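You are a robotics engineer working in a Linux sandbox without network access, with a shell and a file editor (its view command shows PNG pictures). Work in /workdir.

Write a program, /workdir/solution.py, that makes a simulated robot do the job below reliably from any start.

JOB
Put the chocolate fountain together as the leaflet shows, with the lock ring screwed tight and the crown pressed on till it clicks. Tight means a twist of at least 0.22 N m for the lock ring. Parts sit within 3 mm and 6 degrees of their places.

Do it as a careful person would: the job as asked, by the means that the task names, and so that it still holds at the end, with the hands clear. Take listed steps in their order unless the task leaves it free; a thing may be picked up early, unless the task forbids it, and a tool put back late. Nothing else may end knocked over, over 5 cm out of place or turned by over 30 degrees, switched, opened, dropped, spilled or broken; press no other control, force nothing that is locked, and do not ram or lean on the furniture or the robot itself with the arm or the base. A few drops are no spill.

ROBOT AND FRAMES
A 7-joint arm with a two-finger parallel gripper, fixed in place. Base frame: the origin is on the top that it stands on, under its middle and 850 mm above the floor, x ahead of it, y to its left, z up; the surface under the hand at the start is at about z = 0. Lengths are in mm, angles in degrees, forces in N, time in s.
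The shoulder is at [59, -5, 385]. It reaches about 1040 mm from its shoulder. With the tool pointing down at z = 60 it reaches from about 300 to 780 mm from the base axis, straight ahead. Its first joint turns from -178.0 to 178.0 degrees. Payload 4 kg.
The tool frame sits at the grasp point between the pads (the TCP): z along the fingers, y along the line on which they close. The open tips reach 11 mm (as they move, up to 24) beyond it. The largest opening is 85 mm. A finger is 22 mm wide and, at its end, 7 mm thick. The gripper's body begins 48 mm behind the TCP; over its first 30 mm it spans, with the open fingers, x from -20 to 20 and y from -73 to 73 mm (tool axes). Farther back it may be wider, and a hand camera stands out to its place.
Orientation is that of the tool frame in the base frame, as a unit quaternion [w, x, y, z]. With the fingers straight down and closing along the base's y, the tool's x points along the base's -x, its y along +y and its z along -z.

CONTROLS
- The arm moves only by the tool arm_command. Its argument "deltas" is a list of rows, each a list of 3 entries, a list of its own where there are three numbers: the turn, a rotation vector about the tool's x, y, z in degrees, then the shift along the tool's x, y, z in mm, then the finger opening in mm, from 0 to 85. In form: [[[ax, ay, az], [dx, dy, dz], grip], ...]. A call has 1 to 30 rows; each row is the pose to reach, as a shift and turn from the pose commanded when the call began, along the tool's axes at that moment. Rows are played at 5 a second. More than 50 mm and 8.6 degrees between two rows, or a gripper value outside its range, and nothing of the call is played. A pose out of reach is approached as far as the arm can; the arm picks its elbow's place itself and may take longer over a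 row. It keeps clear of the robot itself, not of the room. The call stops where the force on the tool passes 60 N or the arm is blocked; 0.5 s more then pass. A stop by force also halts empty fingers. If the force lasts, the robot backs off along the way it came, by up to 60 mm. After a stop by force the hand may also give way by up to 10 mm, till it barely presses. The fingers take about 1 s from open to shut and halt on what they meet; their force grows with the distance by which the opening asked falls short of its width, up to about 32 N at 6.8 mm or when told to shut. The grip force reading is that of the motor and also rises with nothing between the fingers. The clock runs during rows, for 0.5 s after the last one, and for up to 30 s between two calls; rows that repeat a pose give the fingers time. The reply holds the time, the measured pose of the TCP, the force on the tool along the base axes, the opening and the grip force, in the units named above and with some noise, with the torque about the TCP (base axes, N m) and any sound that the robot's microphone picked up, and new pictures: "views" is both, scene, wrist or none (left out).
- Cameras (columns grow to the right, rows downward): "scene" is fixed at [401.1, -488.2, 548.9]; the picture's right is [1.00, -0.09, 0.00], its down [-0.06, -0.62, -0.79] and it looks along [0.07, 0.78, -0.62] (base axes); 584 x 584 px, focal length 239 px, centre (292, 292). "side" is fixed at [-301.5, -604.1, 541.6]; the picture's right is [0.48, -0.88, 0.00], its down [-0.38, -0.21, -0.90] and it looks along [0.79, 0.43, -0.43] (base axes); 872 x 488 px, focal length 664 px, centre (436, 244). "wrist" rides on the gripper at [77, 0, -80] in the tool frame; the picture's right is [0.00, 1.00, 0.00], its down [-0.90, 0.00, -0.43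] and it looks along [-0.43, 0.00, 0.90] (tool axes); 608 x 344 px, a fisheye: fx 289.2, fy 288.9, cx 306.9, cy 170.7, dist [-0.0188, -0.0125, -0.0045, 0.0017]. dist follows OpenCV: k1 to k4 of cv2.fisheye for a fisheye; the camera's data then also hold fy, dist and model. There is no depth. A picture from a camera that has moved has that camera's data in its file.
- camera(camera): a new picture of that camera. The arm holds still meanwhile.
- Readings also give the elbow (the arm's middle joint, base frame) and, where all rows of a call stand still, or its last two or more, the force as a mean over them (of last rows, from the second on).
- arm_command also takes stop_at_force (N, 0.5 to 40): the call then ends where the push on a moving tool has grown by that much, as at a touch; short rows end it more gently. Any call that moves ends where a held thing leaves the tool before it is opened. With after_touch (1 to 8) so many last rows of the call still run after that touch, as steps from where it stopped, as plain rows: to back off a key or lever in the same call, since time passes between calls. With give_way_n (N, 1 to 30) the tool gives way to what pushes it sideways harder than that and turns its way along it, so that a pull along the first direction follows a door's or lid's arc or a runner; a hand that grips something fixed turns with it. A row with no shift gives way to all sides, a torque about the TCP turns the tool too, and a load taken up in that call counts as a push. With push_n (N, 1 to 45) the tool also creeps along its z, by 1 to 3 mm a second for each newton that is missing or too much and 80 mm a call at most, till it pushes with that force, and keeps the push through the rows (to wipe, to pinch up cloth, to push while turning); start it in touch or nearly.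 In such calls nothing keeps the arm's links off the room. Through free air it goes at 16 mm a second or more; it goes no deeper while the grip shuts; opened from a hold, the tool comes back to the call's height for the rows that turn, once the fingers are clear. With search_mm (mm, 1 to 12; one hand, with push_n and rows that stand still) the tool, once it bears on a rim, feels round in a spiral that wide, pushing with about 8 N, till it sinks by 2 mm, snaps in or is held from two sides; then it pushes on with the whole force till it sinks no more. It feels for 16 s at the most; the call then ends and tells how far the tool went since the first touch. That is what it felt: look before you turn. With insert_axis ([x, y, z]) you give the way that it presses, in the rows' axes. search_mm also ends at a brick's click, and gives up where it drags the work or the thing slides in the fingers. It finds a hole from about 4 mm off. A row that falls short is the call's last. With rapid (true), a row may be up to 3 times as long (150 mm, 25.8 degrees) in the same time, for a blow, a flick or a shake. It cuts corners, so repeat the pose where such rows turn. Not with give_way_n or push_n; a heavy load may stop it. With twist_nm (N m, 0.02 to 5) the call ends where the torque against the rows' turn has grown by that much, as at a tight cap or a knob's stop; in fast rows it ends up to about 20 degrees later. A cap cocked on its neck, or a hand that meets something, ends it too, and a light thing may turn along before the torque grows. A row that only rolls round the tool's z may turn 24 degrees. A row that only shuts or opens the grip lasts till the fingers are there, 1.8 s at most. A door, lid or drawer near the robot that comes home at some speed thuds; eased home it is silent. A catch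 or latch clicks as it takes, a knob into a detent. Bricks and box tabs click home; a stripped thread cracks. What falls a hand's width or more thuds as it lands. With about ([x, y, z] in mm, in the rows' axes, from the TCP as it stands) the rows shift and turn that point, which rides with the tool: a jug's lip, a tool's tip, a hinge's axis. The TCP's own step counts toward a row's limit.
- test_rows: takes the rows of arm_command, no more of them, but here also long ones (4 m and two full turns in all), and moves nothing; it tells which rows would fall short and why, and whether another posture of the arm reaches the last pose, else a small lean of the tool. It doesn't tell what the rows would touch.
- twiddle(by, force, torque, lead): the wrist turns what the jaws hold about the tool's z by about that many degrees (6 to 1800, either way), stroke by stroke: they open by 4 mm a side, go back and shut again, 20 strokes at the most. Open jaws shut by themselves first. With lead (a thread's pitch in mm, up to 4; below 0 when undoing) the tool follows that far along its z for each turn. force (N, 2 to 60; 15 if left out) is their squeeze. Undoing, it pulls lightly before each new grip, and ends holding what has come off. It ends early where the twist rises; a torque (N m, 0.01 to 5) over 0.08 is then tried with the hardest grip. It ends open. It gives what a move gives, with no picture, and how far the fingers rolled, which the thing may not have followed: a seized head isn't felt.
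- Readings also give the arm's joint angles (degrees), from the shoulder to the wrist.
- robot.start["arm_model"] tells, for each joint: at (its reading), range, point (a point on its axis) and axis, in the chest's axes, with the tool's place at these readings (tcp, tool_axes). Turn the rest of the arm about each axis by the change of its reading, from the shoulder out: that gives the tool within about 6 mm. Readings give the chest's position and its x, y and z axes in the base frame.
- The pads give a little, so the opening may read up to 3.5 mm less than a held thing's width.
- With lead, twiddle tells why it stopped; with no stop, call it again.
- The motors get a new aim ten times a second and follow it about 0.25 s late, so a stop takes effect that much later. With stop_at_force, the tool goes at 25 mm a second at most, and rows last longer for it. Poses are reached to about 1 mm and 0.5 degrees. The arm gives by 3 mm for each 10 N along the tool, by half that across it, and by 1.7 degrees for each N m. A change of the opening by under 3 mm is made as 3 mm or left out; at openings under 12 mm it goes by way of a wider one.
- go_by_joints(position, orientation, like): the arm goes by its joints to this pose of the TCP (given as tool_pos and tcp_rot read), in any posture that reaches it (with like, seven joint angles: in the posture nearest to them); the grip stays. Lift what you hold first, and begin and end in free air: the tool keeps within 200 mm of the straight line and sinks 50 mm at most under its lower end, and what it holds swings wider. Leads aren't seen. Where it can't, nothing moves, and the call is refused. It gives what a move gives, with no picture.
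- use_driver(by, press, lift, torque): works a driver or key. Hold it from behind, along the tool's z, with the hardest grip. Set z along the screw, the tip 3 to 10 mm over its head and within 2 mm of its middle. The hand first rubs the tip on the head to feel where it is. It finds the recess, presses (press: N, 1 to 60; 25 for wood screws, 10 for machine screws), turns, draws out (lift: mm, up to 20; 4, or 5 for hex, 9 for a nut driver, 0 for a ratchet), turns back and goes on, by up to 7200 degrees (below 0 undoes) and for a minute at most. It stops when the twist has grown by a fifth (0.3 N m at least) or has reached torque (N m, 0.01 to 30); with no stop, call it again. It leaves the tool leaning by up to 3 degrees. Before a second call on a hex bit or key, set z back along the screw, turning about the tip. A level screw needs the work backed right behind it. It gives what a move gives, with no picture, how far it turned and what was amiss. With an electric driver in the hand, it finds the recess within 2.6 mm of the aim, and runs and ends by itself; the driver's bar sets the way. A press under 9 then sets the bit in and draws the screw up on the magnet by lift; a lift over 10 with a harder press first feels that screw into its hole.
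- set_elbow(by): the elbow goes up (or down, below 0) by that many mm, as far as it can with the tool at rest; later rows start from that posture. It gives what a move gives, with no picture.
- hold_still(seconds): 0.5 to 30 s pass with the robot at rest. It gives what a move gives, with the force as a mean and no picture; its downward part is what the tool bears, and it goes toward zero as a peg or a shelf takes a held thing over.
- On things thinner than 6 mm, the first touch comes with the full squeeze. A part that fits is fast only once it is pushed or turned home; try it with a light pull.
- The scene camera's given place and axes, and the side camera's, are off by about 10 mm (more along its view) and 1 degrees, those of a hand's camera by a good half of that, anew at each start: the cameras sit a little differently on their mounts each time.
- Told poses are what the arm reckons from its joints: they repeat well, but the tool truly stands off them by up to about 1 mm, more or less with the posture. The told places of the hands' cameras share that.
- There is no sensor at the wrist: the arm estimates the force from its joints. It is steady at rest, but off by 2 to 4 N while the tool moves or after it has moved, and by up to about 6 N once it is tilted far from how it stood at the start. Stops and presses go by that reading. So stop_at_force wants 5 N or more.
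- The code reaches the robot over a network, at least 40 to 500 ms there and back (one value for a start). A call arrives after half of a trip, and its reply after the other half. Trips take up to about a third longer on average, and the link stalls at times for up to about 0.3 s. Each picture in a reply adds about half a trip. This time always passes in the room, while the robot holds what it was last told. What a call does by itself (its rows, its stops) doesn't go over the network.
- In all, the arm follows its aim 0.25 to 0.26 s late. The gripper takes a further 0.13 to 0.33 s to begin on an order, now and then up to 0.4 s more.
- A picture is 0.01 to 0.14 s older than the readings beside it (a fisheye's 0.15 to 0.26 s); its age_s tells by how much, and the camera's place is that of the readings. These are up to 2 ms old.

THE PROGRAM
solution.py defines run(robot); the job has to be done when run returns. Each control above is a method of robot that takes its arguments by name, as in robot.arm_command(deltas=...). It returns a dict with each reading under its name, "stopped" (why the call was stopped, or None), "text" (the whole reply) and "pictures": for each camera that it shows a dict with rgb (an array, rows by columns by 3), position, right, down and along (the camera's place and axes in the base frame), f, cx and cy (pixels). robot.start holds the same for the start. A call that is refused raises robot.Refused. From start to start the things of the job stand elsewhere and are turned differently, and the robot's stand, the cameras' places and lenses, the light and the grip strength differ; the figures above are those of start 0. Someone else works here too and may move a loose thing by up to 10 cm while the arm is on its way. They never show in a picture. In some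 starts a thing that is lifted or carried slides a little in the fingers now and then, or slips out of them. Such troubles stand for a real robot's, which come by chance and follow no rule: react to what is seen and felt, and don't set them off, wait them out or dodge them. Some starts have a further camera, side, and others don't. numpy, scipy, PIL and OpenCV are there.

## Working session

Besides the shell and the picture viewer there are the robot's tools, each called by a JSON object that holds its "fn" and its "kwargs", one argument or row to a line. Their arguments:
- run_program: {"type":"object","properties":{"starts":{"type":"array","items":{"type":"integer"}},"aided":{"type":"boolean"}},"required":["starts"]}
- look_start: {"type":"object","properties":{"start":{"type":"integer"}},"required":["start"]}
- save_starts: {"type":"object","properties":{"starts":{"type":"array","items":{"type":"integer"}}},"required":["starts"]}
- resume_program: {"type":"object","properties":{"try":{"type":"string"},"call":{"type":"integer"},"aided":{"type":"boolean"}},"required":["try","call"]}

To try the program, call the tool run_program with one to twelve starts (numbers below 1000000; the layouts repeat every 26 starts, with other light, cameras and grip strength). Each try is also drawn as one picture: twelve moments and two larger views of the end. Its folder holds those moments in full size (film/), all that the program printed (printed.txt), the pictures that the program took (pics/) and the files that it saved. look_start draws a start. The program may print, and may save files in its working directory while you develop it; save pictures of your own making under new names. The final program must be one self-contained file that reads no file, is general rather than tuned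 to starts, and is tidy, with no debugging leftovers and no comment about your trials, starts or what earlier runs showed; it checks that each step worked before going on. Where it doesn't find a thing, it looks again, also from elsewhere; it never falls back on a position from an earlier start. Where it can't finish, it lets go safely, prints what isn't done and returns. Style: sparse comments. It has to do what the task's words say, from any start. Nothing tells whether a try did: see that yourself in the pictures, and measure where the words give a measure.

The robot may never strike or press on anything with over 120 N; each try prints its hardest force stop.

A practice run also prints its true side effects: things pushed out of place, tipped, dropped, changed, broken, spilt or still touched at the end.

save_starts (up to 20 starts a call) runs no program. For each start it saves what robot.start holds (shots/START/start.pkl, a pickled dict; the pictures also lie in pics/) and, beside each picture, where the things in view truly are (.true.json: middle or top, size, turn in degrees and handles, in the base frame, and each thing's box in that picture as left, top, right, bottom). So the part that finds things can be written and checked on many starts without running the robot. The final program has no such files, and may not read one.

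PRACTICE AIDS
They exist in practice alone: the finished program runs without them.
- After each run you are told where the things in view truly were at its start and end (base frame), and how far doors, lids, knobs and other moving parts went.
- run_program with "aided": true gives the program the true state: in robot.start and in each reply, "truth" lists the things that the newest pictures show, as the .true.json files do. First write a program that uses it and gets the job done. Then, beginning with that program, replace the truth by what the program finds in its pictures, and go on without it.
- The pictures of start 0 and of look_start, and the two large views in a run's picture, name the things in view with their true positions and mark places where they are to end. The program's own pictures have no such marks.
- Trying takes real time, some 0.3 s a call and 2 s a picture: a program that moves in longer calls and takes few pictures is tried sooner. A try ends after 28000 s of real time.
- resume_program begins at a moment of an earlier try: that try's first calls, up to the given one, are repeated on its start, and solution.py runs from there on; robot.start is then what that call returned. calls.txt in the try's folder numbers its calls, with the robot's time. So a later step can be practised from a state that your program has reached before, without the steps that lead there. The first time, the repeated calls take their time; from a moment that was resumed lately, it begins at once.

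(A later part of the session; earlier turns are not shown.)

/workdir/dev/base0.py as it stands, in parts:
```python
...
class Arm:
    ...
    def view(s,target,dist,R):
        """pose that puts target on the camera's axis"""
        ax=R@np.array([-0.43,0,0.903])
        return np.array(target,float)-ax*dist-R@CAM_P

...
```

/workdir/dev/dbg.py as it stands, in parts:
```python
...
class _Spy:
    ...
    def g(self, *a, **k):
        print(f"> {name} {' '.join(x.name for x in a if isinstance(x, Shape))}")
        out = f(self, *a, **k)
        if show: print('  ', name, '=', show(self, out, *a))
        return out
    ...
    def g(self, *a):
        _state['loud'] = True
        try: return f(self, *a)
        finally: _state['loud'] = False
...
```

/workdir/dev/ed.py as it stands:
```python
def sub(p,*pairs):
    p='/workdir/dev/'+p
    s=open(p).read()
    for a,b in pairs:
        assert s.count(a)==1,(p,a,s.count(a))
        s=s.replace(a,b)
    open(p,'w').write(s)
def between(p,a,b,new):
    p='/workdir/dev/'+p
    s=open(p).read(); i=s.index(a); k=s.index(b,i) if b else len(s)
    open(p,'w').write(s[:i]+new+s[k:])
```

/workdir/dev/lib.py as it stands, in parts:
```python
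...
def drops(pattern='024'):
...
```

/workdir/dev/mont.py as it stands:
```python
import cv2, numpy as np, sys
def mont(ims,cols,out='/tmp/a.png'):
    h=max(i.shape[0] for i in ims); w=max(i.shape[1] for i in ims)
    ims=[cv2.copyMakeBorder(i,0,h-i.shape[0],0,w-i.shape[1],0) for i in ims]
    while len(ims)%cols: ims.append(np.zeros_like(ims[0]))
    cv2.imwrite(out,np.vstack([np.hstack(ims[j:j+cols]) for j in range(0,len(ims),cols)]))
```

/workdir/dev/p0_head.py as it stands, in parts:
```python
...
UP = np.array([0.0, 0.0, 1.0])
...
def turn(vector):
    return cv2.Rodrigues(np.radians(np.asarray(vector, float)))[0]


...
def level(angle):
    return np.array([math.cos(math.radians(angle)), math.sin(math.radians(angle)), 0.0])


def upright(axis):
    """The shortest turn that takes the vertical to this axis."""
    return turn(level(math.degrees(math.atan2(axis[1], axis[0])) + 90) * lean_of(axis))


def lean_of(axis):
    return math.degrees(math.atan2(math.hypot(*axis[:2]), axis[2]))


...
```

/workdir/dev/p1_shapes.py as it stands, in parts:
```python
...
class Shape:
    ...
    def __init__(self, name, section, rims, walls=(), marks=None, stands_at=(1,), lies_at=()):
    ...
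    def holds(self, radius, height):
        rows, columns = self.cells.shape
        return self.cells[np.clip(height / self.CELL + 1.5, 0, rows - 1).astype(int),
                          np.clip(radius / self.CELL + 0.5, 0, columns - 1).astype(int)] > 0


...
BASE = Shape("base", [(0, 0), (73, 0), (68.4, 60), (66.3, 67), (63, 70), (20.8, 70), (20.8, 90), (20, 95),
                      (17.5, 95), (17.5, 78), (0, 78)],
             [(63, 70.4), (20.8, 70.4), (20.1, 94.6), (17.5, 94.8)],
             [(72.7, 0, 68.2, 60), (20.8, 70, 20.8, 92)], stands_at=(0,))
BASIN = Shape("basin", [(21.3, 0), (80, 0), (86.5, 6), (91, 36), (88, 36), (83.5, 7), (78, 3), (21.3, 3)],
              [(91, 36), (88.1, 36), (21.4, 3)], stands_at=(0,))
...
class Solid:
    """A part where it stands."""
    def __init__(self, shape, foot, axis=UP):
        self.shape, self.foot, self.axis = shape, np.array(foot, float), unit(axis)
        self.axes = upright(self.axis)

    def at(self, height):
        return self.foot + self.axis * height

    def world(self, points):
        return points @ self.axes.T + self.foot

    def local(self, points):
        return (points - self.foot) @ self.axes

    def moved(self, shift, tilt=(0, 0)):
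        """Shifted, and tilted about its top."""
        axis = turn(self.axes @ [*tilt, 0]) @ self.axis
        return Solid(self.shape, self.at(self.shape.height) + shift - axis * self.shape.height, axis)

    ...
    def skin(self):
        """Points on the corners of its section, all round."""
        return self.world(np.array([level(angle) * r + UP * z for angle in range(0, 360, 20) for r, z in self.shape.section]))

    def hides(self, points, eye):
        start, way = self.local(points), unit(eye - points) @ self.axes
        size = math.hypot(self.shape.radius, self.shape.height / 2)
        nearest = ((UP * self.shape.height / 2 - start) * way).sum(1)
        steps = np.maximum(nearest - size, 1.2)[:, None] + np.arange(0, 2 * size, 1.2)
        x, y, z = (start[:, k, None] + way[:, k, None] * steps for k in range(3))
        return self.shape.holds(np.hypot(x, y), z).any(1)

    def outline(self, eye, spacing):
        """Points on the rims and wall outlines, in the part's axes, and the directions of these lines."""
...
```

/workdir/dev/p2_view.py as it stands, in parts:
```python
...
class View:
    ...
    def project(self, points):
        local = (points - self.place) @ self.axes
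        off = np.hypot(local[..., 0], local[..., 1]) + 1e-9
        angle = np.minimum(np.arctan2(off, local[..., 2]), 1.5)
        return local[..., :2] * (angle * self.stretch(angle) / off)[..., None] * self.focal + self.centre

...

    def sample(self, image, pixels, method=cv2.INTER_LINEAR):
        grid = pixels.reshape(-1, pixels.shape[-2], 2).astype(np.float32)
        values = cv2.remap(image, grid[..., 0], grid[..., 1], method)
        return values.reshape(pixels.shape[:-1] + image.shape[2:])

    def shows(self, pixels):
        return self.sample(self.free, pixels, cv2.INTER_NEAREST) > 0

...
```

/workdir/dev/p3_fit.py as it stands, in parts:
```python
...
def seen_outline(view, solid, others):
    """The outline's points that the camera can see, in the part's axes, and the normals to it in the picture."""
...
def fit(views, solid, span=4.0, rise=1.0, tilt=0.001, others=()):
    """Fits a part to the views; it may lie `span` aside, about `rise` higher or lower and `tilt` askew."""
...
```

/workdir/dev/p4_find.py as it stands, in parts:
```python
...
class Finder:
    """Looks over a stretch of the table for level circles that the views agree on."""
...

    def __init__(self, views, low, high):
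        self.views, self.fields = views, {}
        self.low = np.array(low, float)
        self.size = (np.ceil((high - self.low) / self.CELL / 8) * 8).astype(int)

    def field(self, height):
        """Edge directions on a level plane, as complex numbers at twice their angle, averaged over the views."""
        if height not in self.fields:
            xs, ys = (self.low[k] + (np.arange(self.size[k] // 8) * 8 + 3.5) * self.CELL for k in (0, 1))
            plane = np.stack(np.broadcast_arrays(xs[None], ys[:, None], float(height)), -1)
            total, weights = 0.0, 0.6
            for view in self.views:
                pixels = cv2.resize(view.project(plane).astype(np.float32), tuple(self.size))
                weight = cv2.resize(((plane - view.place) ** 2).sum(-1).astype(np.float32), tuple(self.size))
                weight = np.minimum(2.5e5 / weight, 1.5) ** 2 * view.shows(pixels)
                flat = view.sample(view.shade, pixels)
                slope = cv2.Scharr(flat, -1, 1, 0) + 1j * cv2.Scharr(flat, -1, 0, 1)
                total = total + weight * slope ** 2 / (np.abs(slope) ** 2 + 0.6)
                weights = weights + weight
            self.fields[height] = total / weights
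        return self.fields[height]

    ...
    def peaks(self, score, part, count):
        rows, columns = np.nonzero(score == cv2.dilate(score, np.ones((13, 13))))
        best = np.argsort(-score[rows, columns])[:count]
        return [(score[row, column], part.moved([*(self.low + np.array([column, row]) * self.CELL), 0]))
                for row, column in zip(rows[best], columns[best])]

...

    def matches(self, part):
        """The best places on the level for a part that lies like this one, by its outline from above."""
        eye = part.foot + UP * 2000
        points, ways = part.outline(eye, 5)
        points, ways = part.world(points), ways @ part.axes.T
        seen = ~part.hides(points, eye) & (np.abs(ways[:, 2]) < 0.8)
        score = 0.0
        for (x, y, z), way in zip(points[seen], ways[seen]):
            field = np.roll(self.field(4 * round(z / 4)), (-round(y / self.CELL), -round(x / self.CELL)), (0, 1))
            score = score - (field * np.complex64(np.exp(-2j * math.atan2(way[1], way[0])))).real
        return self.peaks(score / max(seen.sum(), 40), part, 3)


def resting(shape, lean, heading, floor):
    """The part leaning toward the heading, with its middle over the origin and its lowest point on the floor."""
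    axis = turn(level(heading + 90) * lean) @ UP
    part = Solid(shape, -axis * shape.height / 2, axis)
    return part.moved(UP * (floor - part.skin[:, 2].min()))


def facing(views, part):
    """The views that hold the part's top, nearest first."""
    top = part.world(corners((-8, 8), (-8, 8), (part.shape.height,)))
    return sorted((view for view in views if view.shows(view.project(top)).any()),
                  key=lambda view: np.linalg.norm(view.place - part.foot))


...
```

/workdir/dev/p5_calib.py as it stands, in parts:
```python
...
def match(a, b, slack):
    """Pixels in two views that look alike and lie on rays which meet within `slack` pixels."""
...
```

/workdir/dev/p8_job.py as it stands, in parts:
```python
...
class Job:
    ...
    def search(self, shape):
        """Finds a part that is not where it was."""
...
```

```bash
cd /workdir/runs; cat > /tmp/seat.py <<'E'
import re,sys,glob,numpy as np
from collections import defaultdict
np.set_printoptions(suppress=True,precision=2,linewidth=170)
S=defaultdict(list)
for d in sys.argv[1:]:
    L=open(d+'/printed.txt').read().split('\n')
    for i,l in enumerate(L[:-2]):
        m=re.match(r'\s+fit v\[\d+\] (.*) foot \[(.*)\] tilt \[(.*)\] moved \[(.*)\] sup (\S+) n (\d+)',l)
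        if m and 'together' in L[i-1] and (L[i+1].startswith('>') or L[i+1].startswith('cpu')):
            t=np.array(m[3].split(),float); mv=np.array(m[4].split(),float)
            S[m[1]].append([np.hypot(*t),np.hypot(*mv[:2]),mv[2],float(m[5]),int(m[6])])
for k,v in S.items():
    v=np.array(v); print(k,len(v),'min',v.min(0),'max',v.max(0))
E
python3 /tmp/seat.py 023_start* 022_start*; grep -A22 '^> screw_ring' 023_start17/printed.txt | cut -c1-520; grep -A12 '^> press_crown' 023_start17/printed.txt | cut -c1-460
```

```text
basin 16 min [  0.     0.    -0.2    0.65 217.  ] max [  0.32   0.3    0.3    0.84 233.  ]
lock ring 32 min [  0.     0.1   -0.3    0.66 196.  ] max [  0.58   2.97   1.1    0.82 274.  ]
auger 15 min [ 0.36  0.57 -0.7   0.68 55.  ] max [ 1.4   3.23  0.    0.78 78.  ]
column 14 min [  0.1    0.45  -0.4    0.58 145.  ] max [  0.54   1.2    0.1    0.75 159.  ]
large tier 14 min [  0.1    0.1   -1.1    0.57 165.  ] max [  0.67   0.73   0.3    0.72 194.  ]
medium tier 14 min [  0.     0.    -1.4    0.42 176.  ] max [  1.1    0.78   1.9    0.65 198.  ]
small tier 14 min [  0.22   0.    -1.6    0.39 181.  ] max [  3.14   2.72   1.4    0.59 200.  ]
crown 26 min [  0.1    0.1   -0.4    0.53 199.  ] max [  0.5    0.72   1.6    0.85 273.  ]
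> screw_ring 
   #111 go_by 0  t244.2 p[442.5, -196.3, 161.2] F[0.0, -1.1, -2.0] gap 84.8 q3 3.2  T[0.01, 0.17, -0.28] roll -119.37 [('base', 4.0, 0.0), ('ring', 109.0, 82.0), ('rown', -94.0, 0.0)] 
   #112 go_by 0  t248.4 p[441.0, -198.0, 161.7] F[-0.5, -2.6, 0.5] gap 84.8 q3 1.8  T[0.43, -0.12, -0.08] roll -69.88 [('base', 4.0, 0.0), ('ring', 109.0, 82.0), ('rown', -94.0, 0.0)] 
   #113 go_by 0  t252.3 p[440.9, -199.0, 161.4] F[0.0, 0.3, 0.6] gap 84.8 q3 1.0  T[0.11, 0.17, -0.13] roll -36.94 [('base', 4.0, 0.0), ('ring', 109.0, 82.0), ('rown', -94.0, 0.0)] 
   #114 go_by 0  t254.3 p[440.9, -199.4, 161.3] F[1.2, -0.5, -0.8] gap 84.8 q3 0.1  T[0.16, 0.31, 0.0] roll -27.77 [('base', 4.0, 0.0), ('ring', 109.0, 82.0), ('rown', -94.0, 0.0)] 
   #115 go_by 0  t255.5 p[440.9, -199.1, 144.3] F[-0.7, -1.2, 1.6] gap 84.8 q3 0.1  T[0.28, -0.08, -0.05] roll -27.77 [('base', 4.0, 0.0), ('ring', 109.0, 82.0), ('rown', -94.0, 0.0)] 
   #116 arm_c 1  t257.2 p[440.9, -199.1, 144.1] F[-0.9, -1.1, 1.6] gap 72.8 q3 0.1  T[0.26, -0.11, -0.05] roll -27.77 [('base', 4.0, 0.0), ('ring', 109.0, 82.0), ('rown', -94.0, 0.0)] 
   #117 arm_c 4  t259.0 p[441.2, -199.3, 105.8] F[0.1, -0.5, 1.3] gap 72.8 q3 0.2  T[0.2, 0.15, 0.05] roll -27.77 [('base', 4.0, 0.0), ('ring', 109.0, 82.0), ('rown', -94.0, 0.0)] 
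   #118 twidd 0 {'by': 1300, 'force': 15, 'torque': 0.3, 'lead': 3} t324.6 p[442.1, -199.1, 99.3] F[-0.5, -0.2, -0.5] gap 70.0 q3 53.1  T[-0.01, -0.01, -0.09] roll 121.85 [('base', 4.0, 0.0), ('ring', -102.0, 74.0), ('rown', -94.0, 0.0)] fingers rolled: 930.0 | strokes: 6
   #119 twidd 0 {'by': 1300, 'force': 15, 'torque': 0.3, 'lead': 3} t352.4 p[441.5, -198.8, 98.0] F[-0.1, -1.0, 0.8] gap 70.0 q3 35.9  T[0.18, 0.12, -0.02] roll -159.49 [('base', -2.0, 0.0), ('ring', 95.0, 73.0), ('rown', -94.0, 0.0)] fingers rolled: 144.0 | strokes: 3 | stopped: the twist at the wrist rose to the torque asked for
   #120 arm_c 1  t354.6 p[441.4, -198.8, 98.0] F[0.3, -1.4, 3.5] gap 56.0 q3 35.9  T[0.92, 0.3, 0.21] roll -159.61 [('base', -2.0, 0.0), ('ring', 95.0, 73.0), ('rown', -94.0, 0.0)] 
   #121 arm_c 3 {'push_n': 12} t356.2 p[441.4, -198.8, 97.8] F[-1.5, -0.1, 13.0] gap 56.0 q3 35.8  T[0.66, 0.4, -0.23] roll -159.61 [('base', -2.0, 0.0), ('ring', 95.0, 73.0), ('rown', -94.0, 0.0)] 
   #122 arm_c 29 {'push_n': 12, 'twist_nm': 0.5} t357.8 p[441.4, -198.8, 97.7] F[1.1, -2.1, 1.3] gap 56.0 q3 35.8  T[1.05, 0.28, 0.01] roll -159.96 [('base', -2.0, 0.0), ('ring', 95.0, 73.0), ('rown', -94.0, 0.0)] stopped in row 3: the torque grew by the amount asked; the commanded pose is now the measured one
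   #123 arm_c 6 {'push_n': 12} t360.0 p[441.3, -198.7, 97.1] F[-4.5, -0.9, 12.4] gap 56.0 q3 35.8  T[0.4, -0.11, 0.63] roll -160.42 [('base', -2.0, 0.0), ('ring', 95.0, 73.0), ('rown', -94.0, 0.0)] 
   #124 arm_c 6 {'push_n': 12} t362.2 p[441.5, -198.6, 97.0] F[-5.2, -1.4, 11.9] gap 56.0 q3 36.4  T[0.26, -0.15, 1.04] roll -162.51 [('base', -2.0, 0.0), ('ring', 93.0, 73.0), ('rown', -94.0, 0.0)] 
   #125 arm_c 1  t364.8 p[441.5, -198.6, 96.9] F[-1.2, -1.5, 0.5] gap 72.0 q3 36.4  T[0.22, -0.15, -0.11] roll -162.75 [('base', -2.0, 0.0), ('ring', 93.0, 73.0), ('rown', -94.0, 0.0)] 
   #126 arm_c 2  t366.2 p[440.9, -198.5, 137.7] F[0.3, -0.6, -0.2] gap 72.0 q3 41.4  T[0.18, 0.16, -0.13] roll -164.60 [('base', -2.0, 0.0), ('ring', 93.0, 73.0), ('rown', -94.0, 0.0)] 
   #127 arm_c 1 {'views': 'wrist'} t367.4 p[441.1, -198.5, 137.5] F[0.3, -0.7, 0.0] gap 72.0 q3 41.4  T[0.15, 0.17, -0.14] roll -164.60 [('base', -2.0, 0.0), ('ring', 93.0, 73.0), ('rown', -94.0, 0.0)] 
     together v23 base [ 441.4 -198.5   -0.7] moved [ 0.5  0.9 -0.7] sup 0.67
     fit v[23] lock ring foot [ 441.5 -198.4   72.1] tilt [-0.2 -0.1] moved [-0.4 -0.8  0.5] sup 0.75 n 218
> take auger
> plan_grasp 
   plan_grasp = ((135, 15, 0), array([ -57.5,   23.7,   20. ,  123.4,   -0.1,   47. , -148.1]))
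> press_crown 
   #316 go_by 0  t755.9 p[441.1, -204.5, 291.9] F[0.5, 0.1, -0.4] gap 74.8 q3 -1.9  T[0.13, 0.09, -0.15] roll 74.90 [('base', -2.0, 0.0), ('ring', 93.0, 73.0), ('rown', -96.0, 213.0)] 
   #317 go_by 0  t760.0 p[441.3, -200.5, 291.7] F[-0.1, -1.2, -0.4] gap 74.8 q3 -0.6  T[0.22, 0.04, -0.1] roll 20.83 [('base', -2.0, 0.0), ('ring', 93.0, 73.0), ('rown', -96.0, 213.0)] 
   #318 go_by 0  t764.1 p[442.0, -198.3, 291.4] F[0.6, 0.4, -1.1] gap 74.8 q3 1.4  T[-0.04, 0.06, -0.17] roll -13.97 [('base', -2.0, 0.0), ('ring', 93.0, 73.0), ('rown', -96.0, 213.0)] 
   #319 go_by 0  t766.4 p[442.2, -197.2, 291.4] F[1.0, 0.1, -1.4] gap 74.8 q3 1.0  T[-0.01, 0.25, 0.05] roll -27.29 [('base', -2.0, 0.0), ('ring', 93.0, 73.0), ('rown', -96.0, 213.0)] 
   #320 go_by 0  t767.8 p[441.9, -197.2, 281.2] F[0.8, -0.5, -0.3] gap 74.8 q3 1.0  T[0.16, 0.07, -0.09] roll -27.29 [('base', -2.0, 0.0), ('ring', 93.0, 73.0), ('rown', -96.0, 213.0)] 
   #321 arm_c 1  t769.6 p[442.3, -197.4, 281.6] F[0.7, -0.3, -0.6] gap 37.5 q3 1.0  T[0.18, 0.08, -0.08] roll -27.29 [('base', -2.0, 0.0), ('ring', 93.0, 73.0), ('rown', -96.0, 213.0)] 
   #322 arm_c 1  t770.8 p[442.7, -197.8, 261.7] F[0.3, -0.1, 0.0] gap 37.5 q3 1.0  T[0.07, 0.04, 0.03] roll -27.29 [('base', -2.0, 0.0), ('ring', 93.0, 73.0), ('rown', -96.0, 213.0)] 
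   #323 arm_c 10 {'stop_at_force': 5} t773.5 p[442.9, -197.5, 256.1] F[-0.9, -0.7, 1.0] gap 37.5 q3 1.0  T[0.3, 0.04, -0.07] roll -27.29 [('base', -2.0, 0.0), ('ring', 93.0, 73.0), ('rown', -96.0, 213.0)] stopped in row 9: the force on the tool changed by as much as was asked; the commanded pose now lies on the row's line, as far along as the tool got
   #324 arm_c 12 {'push_n': 24} t776.8 p[445.1, -199.3, 255.9] F[-3.3, 2.2, 24.0] gap 38.9 q3 1.0  T[0.0, -0.06, -0.19] roll -27.29 [('base', -2.0, 0.0), ('ring', 93.0, 73.0), ('rown', -97.0, 213.0)] 
   #325 arm_c 3  t778.4 p[442.4, -197.8, 256.0] F[0.5, -0.5, 12.5] gap 38.1 q3 0.9  T[0.22, -0.23, -0.14] roll -27.29 [('base', -2.0, 0.0), ('ring', 93.0, 73.0), ('rown', -97.0, 213.0)] 
   #326 arm_c 11 {'stop_at_force': 5} t780.3 p[442.3, -198.1, 256.2] F[-1.6, -0.6, 1.3] gap 37.5 q3 1.0  T[0.08, -0.13, -0.08] roll -27.29 [('base', -2.0, 0.0), ('ring', 93.0, 73.0), ('rown', -97.0, 213.0)] stopped in row 4: the force on the tool changed by as much as was asked; the commanded pose now lies on the row's line, as far along as the tool got
   #327 arm_c 12 {'push_n': 34} t783.7 p[445.5, -200.0, 255.3] F[-4.0, 1.1, 35.2] gap 37.2 q3 1.1  T[0.25, 0.46, -0.04] roll -27.18 [('base', -2.0, 0.0), ('ring', 93.0, 73.0), ('rown', -97.0, 212.0)] heard: snap
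```

```bash
cd /workdir/runs; cat > /tmp/ring.py <<'E'
import re,sys
for d in sys.argv[1:]:
    L=open(d+'/printed.txt').read().split('\n'); out=[]
    try: i=[k for k,l in enumerate(L) if l.startswith('> screw_ring')][0]
    except: continue
    on=False
    for l in L[i+1:]:
        if l.startswith('>') : break
        if 'twidd' in l: on=True
        m=re.search(r"p\[\S+ \S+ (\S+)\].*T\[\S+ \S+ (\S+)\] roll (\S+) (.*)",l)
        if on and m:
            b=re.search(r"'base', (\S+),",l); r=re.search(r"'ring', (\S+), (\S+)\)",l)
            tag='W' if 'twidd' in l else 'T' if 'twist_nm' in l else 'p' if 'push_n' in l else ''
            row=re.search(r'in row (\d+)',l)
            out.append(f"{tag}{'!' if 'rose' in l else ''}{row[1] if row else ''}:{m[2]}"+(f"[{float(b[1]):.0f},{float(r[1]):.0f},z{m[1]}]" if tag in('W','T','p') and b and r else ''))
    print(d[-7:],*out[1:-2])
E
python3 /tmp/ring.py 023_start*; ls 023_start17; grep -h 'heard' 02*/printed.txt | grep -o 'heard.*' | sort | uniq -c
```

```text
start15 W!:-0.16[4,-34,z97.5] :-0.03 p:-0.4[4,-34,z97.6] T3:-0.19[4,-34,z97.5] p:0.76[4,-34,z97.4] p:0.99[4,-36,z97.2] :-0.04
start16 W!:-0.01[-12,-176,z98.9] :-0.15 p:-0.15[-12,-176,z98.9] T3:-0.13[-12,-176,z98.8] p:0.83[-12,-176,z98.6] p:1.3[-12,-177,z98.2] :0.0
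start17 W!:-0.02[-2,95,z98.0] :0.21 p:-0.23[-2,95,z97.8] T3:0.01[-2,95,z97.7] p:0.63[-2,95,z97.1] p:1.04[-2,93,z97.0] :-0.11
start18 W!:0.01[5,179,z99.0] :0.06 p:0.11[5,179,z99.1] T4:-0.24[5,178,z99.0] p:0.85[5,178,z99.0] p:1.05[5,177,z99.0] :-0.01
start19 W!:0.0[-5,127,z98.9] :-0.03 p:0.2[-5,127,z98.9] T3:0.1[-5,127,z98.9] p:1.08[-5,127,z98.7] p:1.2[-5,126,z98.5] :0.0
start20 W!:0.07[83,-140,z100.1] :0.32 p:0.19[83,-140,z100.0] T3:0.31[83,-140,z100.0] p:1.18[83,-140,z99.8] p:1.19[82,-142,z99.5] :-0.08
start21 W!:-0.02[2,-59,z99.3] :-0.01 p:-0.1[2,-59,z99.4] T3:-0.03[2,-60,z99.3] p:0.68[2,-60,z99.1] p:0.82[2,-62,z98.9] :-0.01
start22 W!:0.18[-9,154,z98.9] :0.26 p:0.15[-9,154,z99.0] T3:0.01[-9,154,z98.9] p:0.77[-9,153,z98.9] p:1.06[-9,151,z98.7] :0.01
start23 W!:-0.11[93,58,z97.4] :0.35 p:-0.04[93,59,z97.1] T3:0.32[93,59,z97.0] p:0.96[93,59,z96.9] p:1.06[93,58,z96.6] :-0.18
start24 W!:0.03[-2,34,z99.1] :0.02 p:0.1[-2,34,z99.2] T3:-0.03[-2,34,z99.1] p:0.67[-2,33,z99.0] p:0.91[-2,32,z98.8] :0.05
start25 W!:-0.12[174,179,z98.4] :-0.17 p:0.24[174,179,z98.4] T3:0.04[174,179,z98.3] p:1.07[174,179,z98.1] p:1.32[174,178,z97.7] :0.01
start27 W!:0.16[2,115,z97.5] :0.14 p:-0.1[2,115,z97.2] T4:-0.27[2,115,z97.0] p:0.52[2,115,z96.7] p:0.27[2,115,z96.2] :0.08
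calls.txt
film
film.png
pics
printed.txt
solution.py
views.pkl
     13 heard: snap
      6 heard: thud
      3 heard: thud | stopped: the held thing left the tool; the commanded pose is now the measured one
      3 heard: thud, thud
```

```bash
cd /workdir/dev; cat > /tmp/e.py <<'E'
exec(open('/workdir/dev/ed.py').read())
sub('p1_shapes.py',
("""        self.axes = upright(self.axis)

""","""        self.axes = upright(self.axis)
        self.middle = self.at(shape.height / 2)

"""))
sub('p2_view.py',
("""    def sample(self, image,""","""    def clear_of(self, parts):
        \"\"\"The free pixels that none of these parts covers.\"\"\"
        free = self.free.copy()
        for part in parts:
            if ((part.skin - self.place) @ self.axes[:, 2]).min() > 20:
                cv2.fillConvexPoly(free, cv2.convexHull(np.round(self.project(part.skin)).astype(np.int32)), 0)
        return free

    def sample(self, image,"""))
sub('p4_find.py',
("""    def __init__(self, views, low, high):
        self.views, self.fields = views, {}
""","""    def __init__(self, views, low, high, hidden=()):
        self.views, self.fields = [(view, view.clear_of(hidden)) for view in views], {}
"""),
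("            for view in self.views:\n","            for view, free in self.views:\n"),
("** 2 * view.shows(pixels)","** 2 * view.sample(free, pixels, cv2.INTER_NEAREST)"))
between('p4_find.py',"    def matches(self, part):","def facing(",'''    def matches(self, part):
        """The best places on the level for a part that lies like this one, by its outline from above."""
        eye = part.foot + UP * 2000
        points, ways = part.outline(eye, 5)
        points, ways = part.world(points), ways @ part.axes.T
        seen = ~part.hides(points, eye) & (np.abs(ways[:, 2]) < 0.8)
        score = np.zeros(self.size[::-1], np.float32)
        for (x, y, z), way in zip(points[seen], ways[seen]):
            field = np.roll(self.field(4 * round(z / 4)), (-round(y / self.CELL), -round(x / self.CELL)), (0, 1))
            score -= (field * np.complex64(np.exp(-2j * math.atan2(way[1], way[0])))).real
        return self.peaks(score / max(seen.sum(), 40), part, 3)

    def fallen(self, shape, leans, apart, floor):
        """Guesses for a part that rests on the floor at these leans, with headings that far apart."""
        found = []
        for lean in leans:
            for heading in np.linspace(0, 360, 1 + int(360 * math.sin(math.radians(lean)) / apart), endpoint=False):
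                axis = turn(level(heading) * lean) @ UP
                part = Solid(shape, -axis * shape.height / 2, axis)
                found += self.matches(part.moved(UP * (floor - part.skin[:, 2].min())))
        return found


''')
open('/workdir/dev/p4_find.py','a').write('''

def evidence(found):
    """How far a fit stands out from what stray edges would give."""
    return (found.support - 0.3) * math.sqrt(found.count)


def likeliest(views, guesses, known, count, slack):
    """Fits the best guesses that differ from one another and don't lie inside known parts."""
    tried, fits = [], []
    for _, guess in sorted(guesses, key=lambda option: -option[0]):
        repeated = any(np.linalg.norm(guess.middle - old.middle) < 8 and guess.axis @ old.axis > 0.98 for old in tried)
        seen = facing(views, guess)[:6] if len(tried) < count and not repeated else ()
        if seen and not any(part.overlaps(guess) for part in known):
            tried.append(guess)
            fits.append(fit(seen, guess, 4, slack, slack + 1, known))
    return fits
''')
sub('p1_shapes.py',
("""    def hides(self, points, eye):""","""    def overlaps(self, other):
        x, y, z = self.local(other.skin).T
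        return self.shape.holds(np.hypot(x, y), z).mean() > 0.15

    def hides(self, points, eye):"""))
E
python3 /tmp/e.py; cat > /tmp/f.py <<'E'
exec(open('/workdir/dev/lib.py').read())
from multiprocessing import Pool
DD=drops()
def one(k):
    D=DD[k]; sh=D['shape']; V=D['views']; at=D['at']; t=time.time(); known=list(D['parts'].values())
    if sh is BASIN: return ()
    b=D['parts'][BASE].foot; c=np.array(D['truth']['centre'])
    F=Finder(V,b[:2]-170,b[:2]+170)
    G=[g for g in F.fallen(sh,range(0,181,12),12,73) if np.linalg.norm((g[1].middle-b)[:2])<100]; t1=time.time()-t
    fs=likeliest(V,G,known,40,5)
    out=[(evidence(f),f"{evidence(f):.1f}/{f.support:.2f}/{f.count}(#{i},d{np.linalg.norm(f.solid.middle-c):.0f},l{lean_of(f.solid.axis):.0f},r{np.linalg.norm((f.solid.middle-b)[:2]):.0f})") for i,f in enumerate(fs)]
    return D['dir'][-7:],sh.name,D['truth']['tilt'],f'{t1:.0f}s {time.time()-t:.0f}s',*[o[1] for o in sorted(out)[::-1][:4]]
with Pool(2) as p:
    for r in p.imap(one,range(len(DD))): print(*r)
E
python3 /tmp/f.py
```

```text
_start0 lock ring 176 2s 5s 0.5/0.34/180(#1,d188,l86,r72) 0.4/0.33/159(#18,d194,l87,r72) 0.3/0.32/187(#16,d201,l83,r71) 0.2/0.31/231(#11,d206,l81,r76)
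_start1 medium tier 172 4s 8s -0.4/0.26/84(#10,d201,l1,r25) -1.4/0.24/493(#15,d259,l88,r74) -1.4/0.24/503(#1,d242,l97,r65) -1.4/0.24/528(#0,d266,l85,r83)
start10 crown 180 3s 5s 2.0/0.43/249(#0,d179,l84,r77) 1.5/0.46/89(#31,d304,l87,r79) 1.5/0.42/145(#32,d325,l83,r77) 1.4/0.40/173(#33,d249,l87,r76)
start12 medium tier 169 4s 9s -0.6/0.28/640(#32,d218,l72,r68) -0.6/0.27/552(#28,d226,l97,r59) -0.9/0.26/523(#17,d279,l85,r80) -1.1/0.25/442(#11,d250,l96,r63)
_start2 column 95 5s 7s 2.3/0.50/141(#3,d190,l14,r17) 1.5/0.41/197(#5,d190,l11,r16) -0.0/0.30/108(#0,d169,l21,r22) -0.1/0.29/219(#8,d179,l35,r24)
_start3 small tier 71 3s 6s 1.3/0.38/275(#28,d114,l98,r66) 1.3/0.38/279(#1,d99,l97,r67) 1.2/0.37/252(#38,d126,l97,r61) 0.7/0.34/399(#14,d87,l77,r72)

_start4 lock ring 180 2s 6s 0.2/0.31/523(#2,d140,l11,r1) 0.1/0.30/523(#6,d139,l21,r1) 0.1/0.30/503(#3,d140,l169,r1) -0.0/0.30/493(#4,d140,l159,r1)
_start5 column 95 4s 11s -2.0/0.23/781(#2,d172,l86,r13) -2.2/0.22/737(#17,d203,l143,r53) -2.3/0.21/702(#29,d246,l72,r77) -2.4/0.21/758(#23,d194,l97,r27)
_start6 large tier 180 5s 11s -1.6/0.24/715(#26,d234,l118,r23) -1.8/0.23/724(#28,d247,l122,r36) -1.8/0.24/827(#12,d211,l132,r25) -1.9/0.23/787(#10,d238,l122,r34)
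_start7 crown 80 3s 6s 2.4/0.46/232(#26,d353,l105,r79) 1.9/0.43/218(#16,d348,l83,r75) 1.6/0.42/187(#17,d345,l89,r73) 1.4/0.40/212(#4,d324,l87,r73)
_start8 column 95 4s 10s -1.7/0.23/619(#17,d240,l168,r17) -1.8/0.23/684(#12,d239,l155,r18) -2.0/0.23/919(#23,d266,l24,r17) -2.1/0.24/1117(#33,d248,l12,r9)
```

```bash
cd /workdir/dev; cat > /tmp/f.py <<'E'
exec(open('/workdir/dev/lib.py').read())
from multiprocessing import Pool
DD=drops(); ER=int(sys.argv[1])
def one(k):
    D=DD[k]; sh=D['shape']; V=D['views']; at=D['at']; t=time.time(); known=list(D['parts'].values())
    if sh is BASIN or k not in (3,5,6,11): return ()
    b=D['parts'][BASE].foot; c=np.array(D['truth']['centre'])
    if ER:
      for v in V:
        P=[v.project(p.world(seen_outline(v,p,[o for o in known if o is not p])[0])) for p in known if np.linalg.norm((p.foot-b)[:2])<20]
        for p in np.vstack(P): cv2.circle(v.free,tuple(np.round(p).astype(int)),ER,0,-1)
    F=Finder(V,b[:2]-170,b[:2]+170)
    G=[g for fl in (73,82,91) for g in F.fallen(sh,range(0,181,10),10,fl) if np.linalg.norm((g[1].middle-b)[:2])<100]; t1=time.time()-t
    G.sort(key=lambda g:-g[0]); print([(i,round(float(g[0]),2),round(lean_of(g[1].axis))) for i,g in enumerate(G) if np.linalg.norm(g[1].middle-c)<8][:5],G[0][0])
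    fs=likeliest(V,G,known,40,5)
    out=[(evidence(f),f"{evidence(f):.1f}/{f.support:.2f}/{f.count}(#{i},d{np.linalg.norm(f.solid.middle-c):.0f},l{lean_of(f.solid.axis):.0f},r{np.linalg.norm((f.solid.middle-b)[:2]):.0f})") for i,f in enumerate(fs)]
    return D['dir'][-7:],sh.name,D['truth']['tilt'],f'{t1:.0f}s {time.time()-t:.0f}s',*[o[1] for o in sorted(out)[::-1][:4]]
with Pool(2) as p:
    for r in p.imap(one,range(len(DD))):
        if r: print(*r)
E
python3 /tmp/f.py 0; python3 /tmp/f.py 2
```

```text
[] 0.3042676313868109
[] 0.41455532709757487
start10 crown 180 12s 15s 2.3/0.52/114(#15,d306,l95,r80) 1.9/0.49/107(#21,d306,l83,r80) 1.5/0.42/161(#28,d249,l97,r77) 1.3/0.39/245(#1,d181,l87,r75)
_start2 column 95 17s 19s 3.1/0.55/160(#24,d190,l14,r17) 3.1/0.54/163(#35,d191,l14,r17) 1.5/0.40/222(#23,d193,l10,r17) 0.1/0.31/111(#30,d171,l21,r21)
_start3 small tier 71 13s 17s 1.4/0.39/278(#10,d116,l98,r65) 1.4/0.39/231(#38,d127,l96,r62) 0.9/0.35/306(#36,d99,l98,r67) 0.5/0.33/360(#29,d80,l80,r69)
_start7 crown 80 11s 14s 2.0/0.43/240(#38,d353,l107,r80) 1.6/0.40/233(#7,d349,l92,r75) 1.5/0.40/227(#39,d345,l83,r70) 1.2/0.38/225(#29,d347,l89,r74)
[] 0.4197874069213867
[(8, 0.37, 70), (170, 0.31, 70), (504, 0.27, 80), (523, 0.26, 80), (552, 0.26, 60)] 0.42732758452926856
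[] 0.2949898197965802
[] 0.3927035415381716
start10 crown 180 12s 14s -0.1/0.29/189(#20,d182,l85,r74) -0.1/0.29/178(#16,d219,l92,r55) -0.2/0.29/252(#39,d233,l80,r52) -0.2/0.28/190(#22,d181,l85,r77)
_start2 column 95 18s 20s -0.5/0.27/235(#13,d224,l149,r96) -0.6/0.26/221(#11,d222,l151,r99) -0.7/0.23/112(#24,d179,l20,r15) -0.7/0.23/105(#2,d180,l21,r16)
_start3 small tier 71 14s 17s 6.7/0.63/416(#6,d1,l70,r71) 0.2/0.31/224(#36,d99,l98,r67) 0.0/0.30/310(#20,d86,l84,r59) -0.3/0.28/246(#0,d64,l100,r60)
_start7 crown 80 11s 14s 0.8/0.36/157(#33,d319,l101,r67) 0.6/0.35/180(#4,d320,l81,r61) 0.5/0.34/166(#19,d320,l80,r69) 0.4/0.33/208(#11,d354,l94,r79)
```

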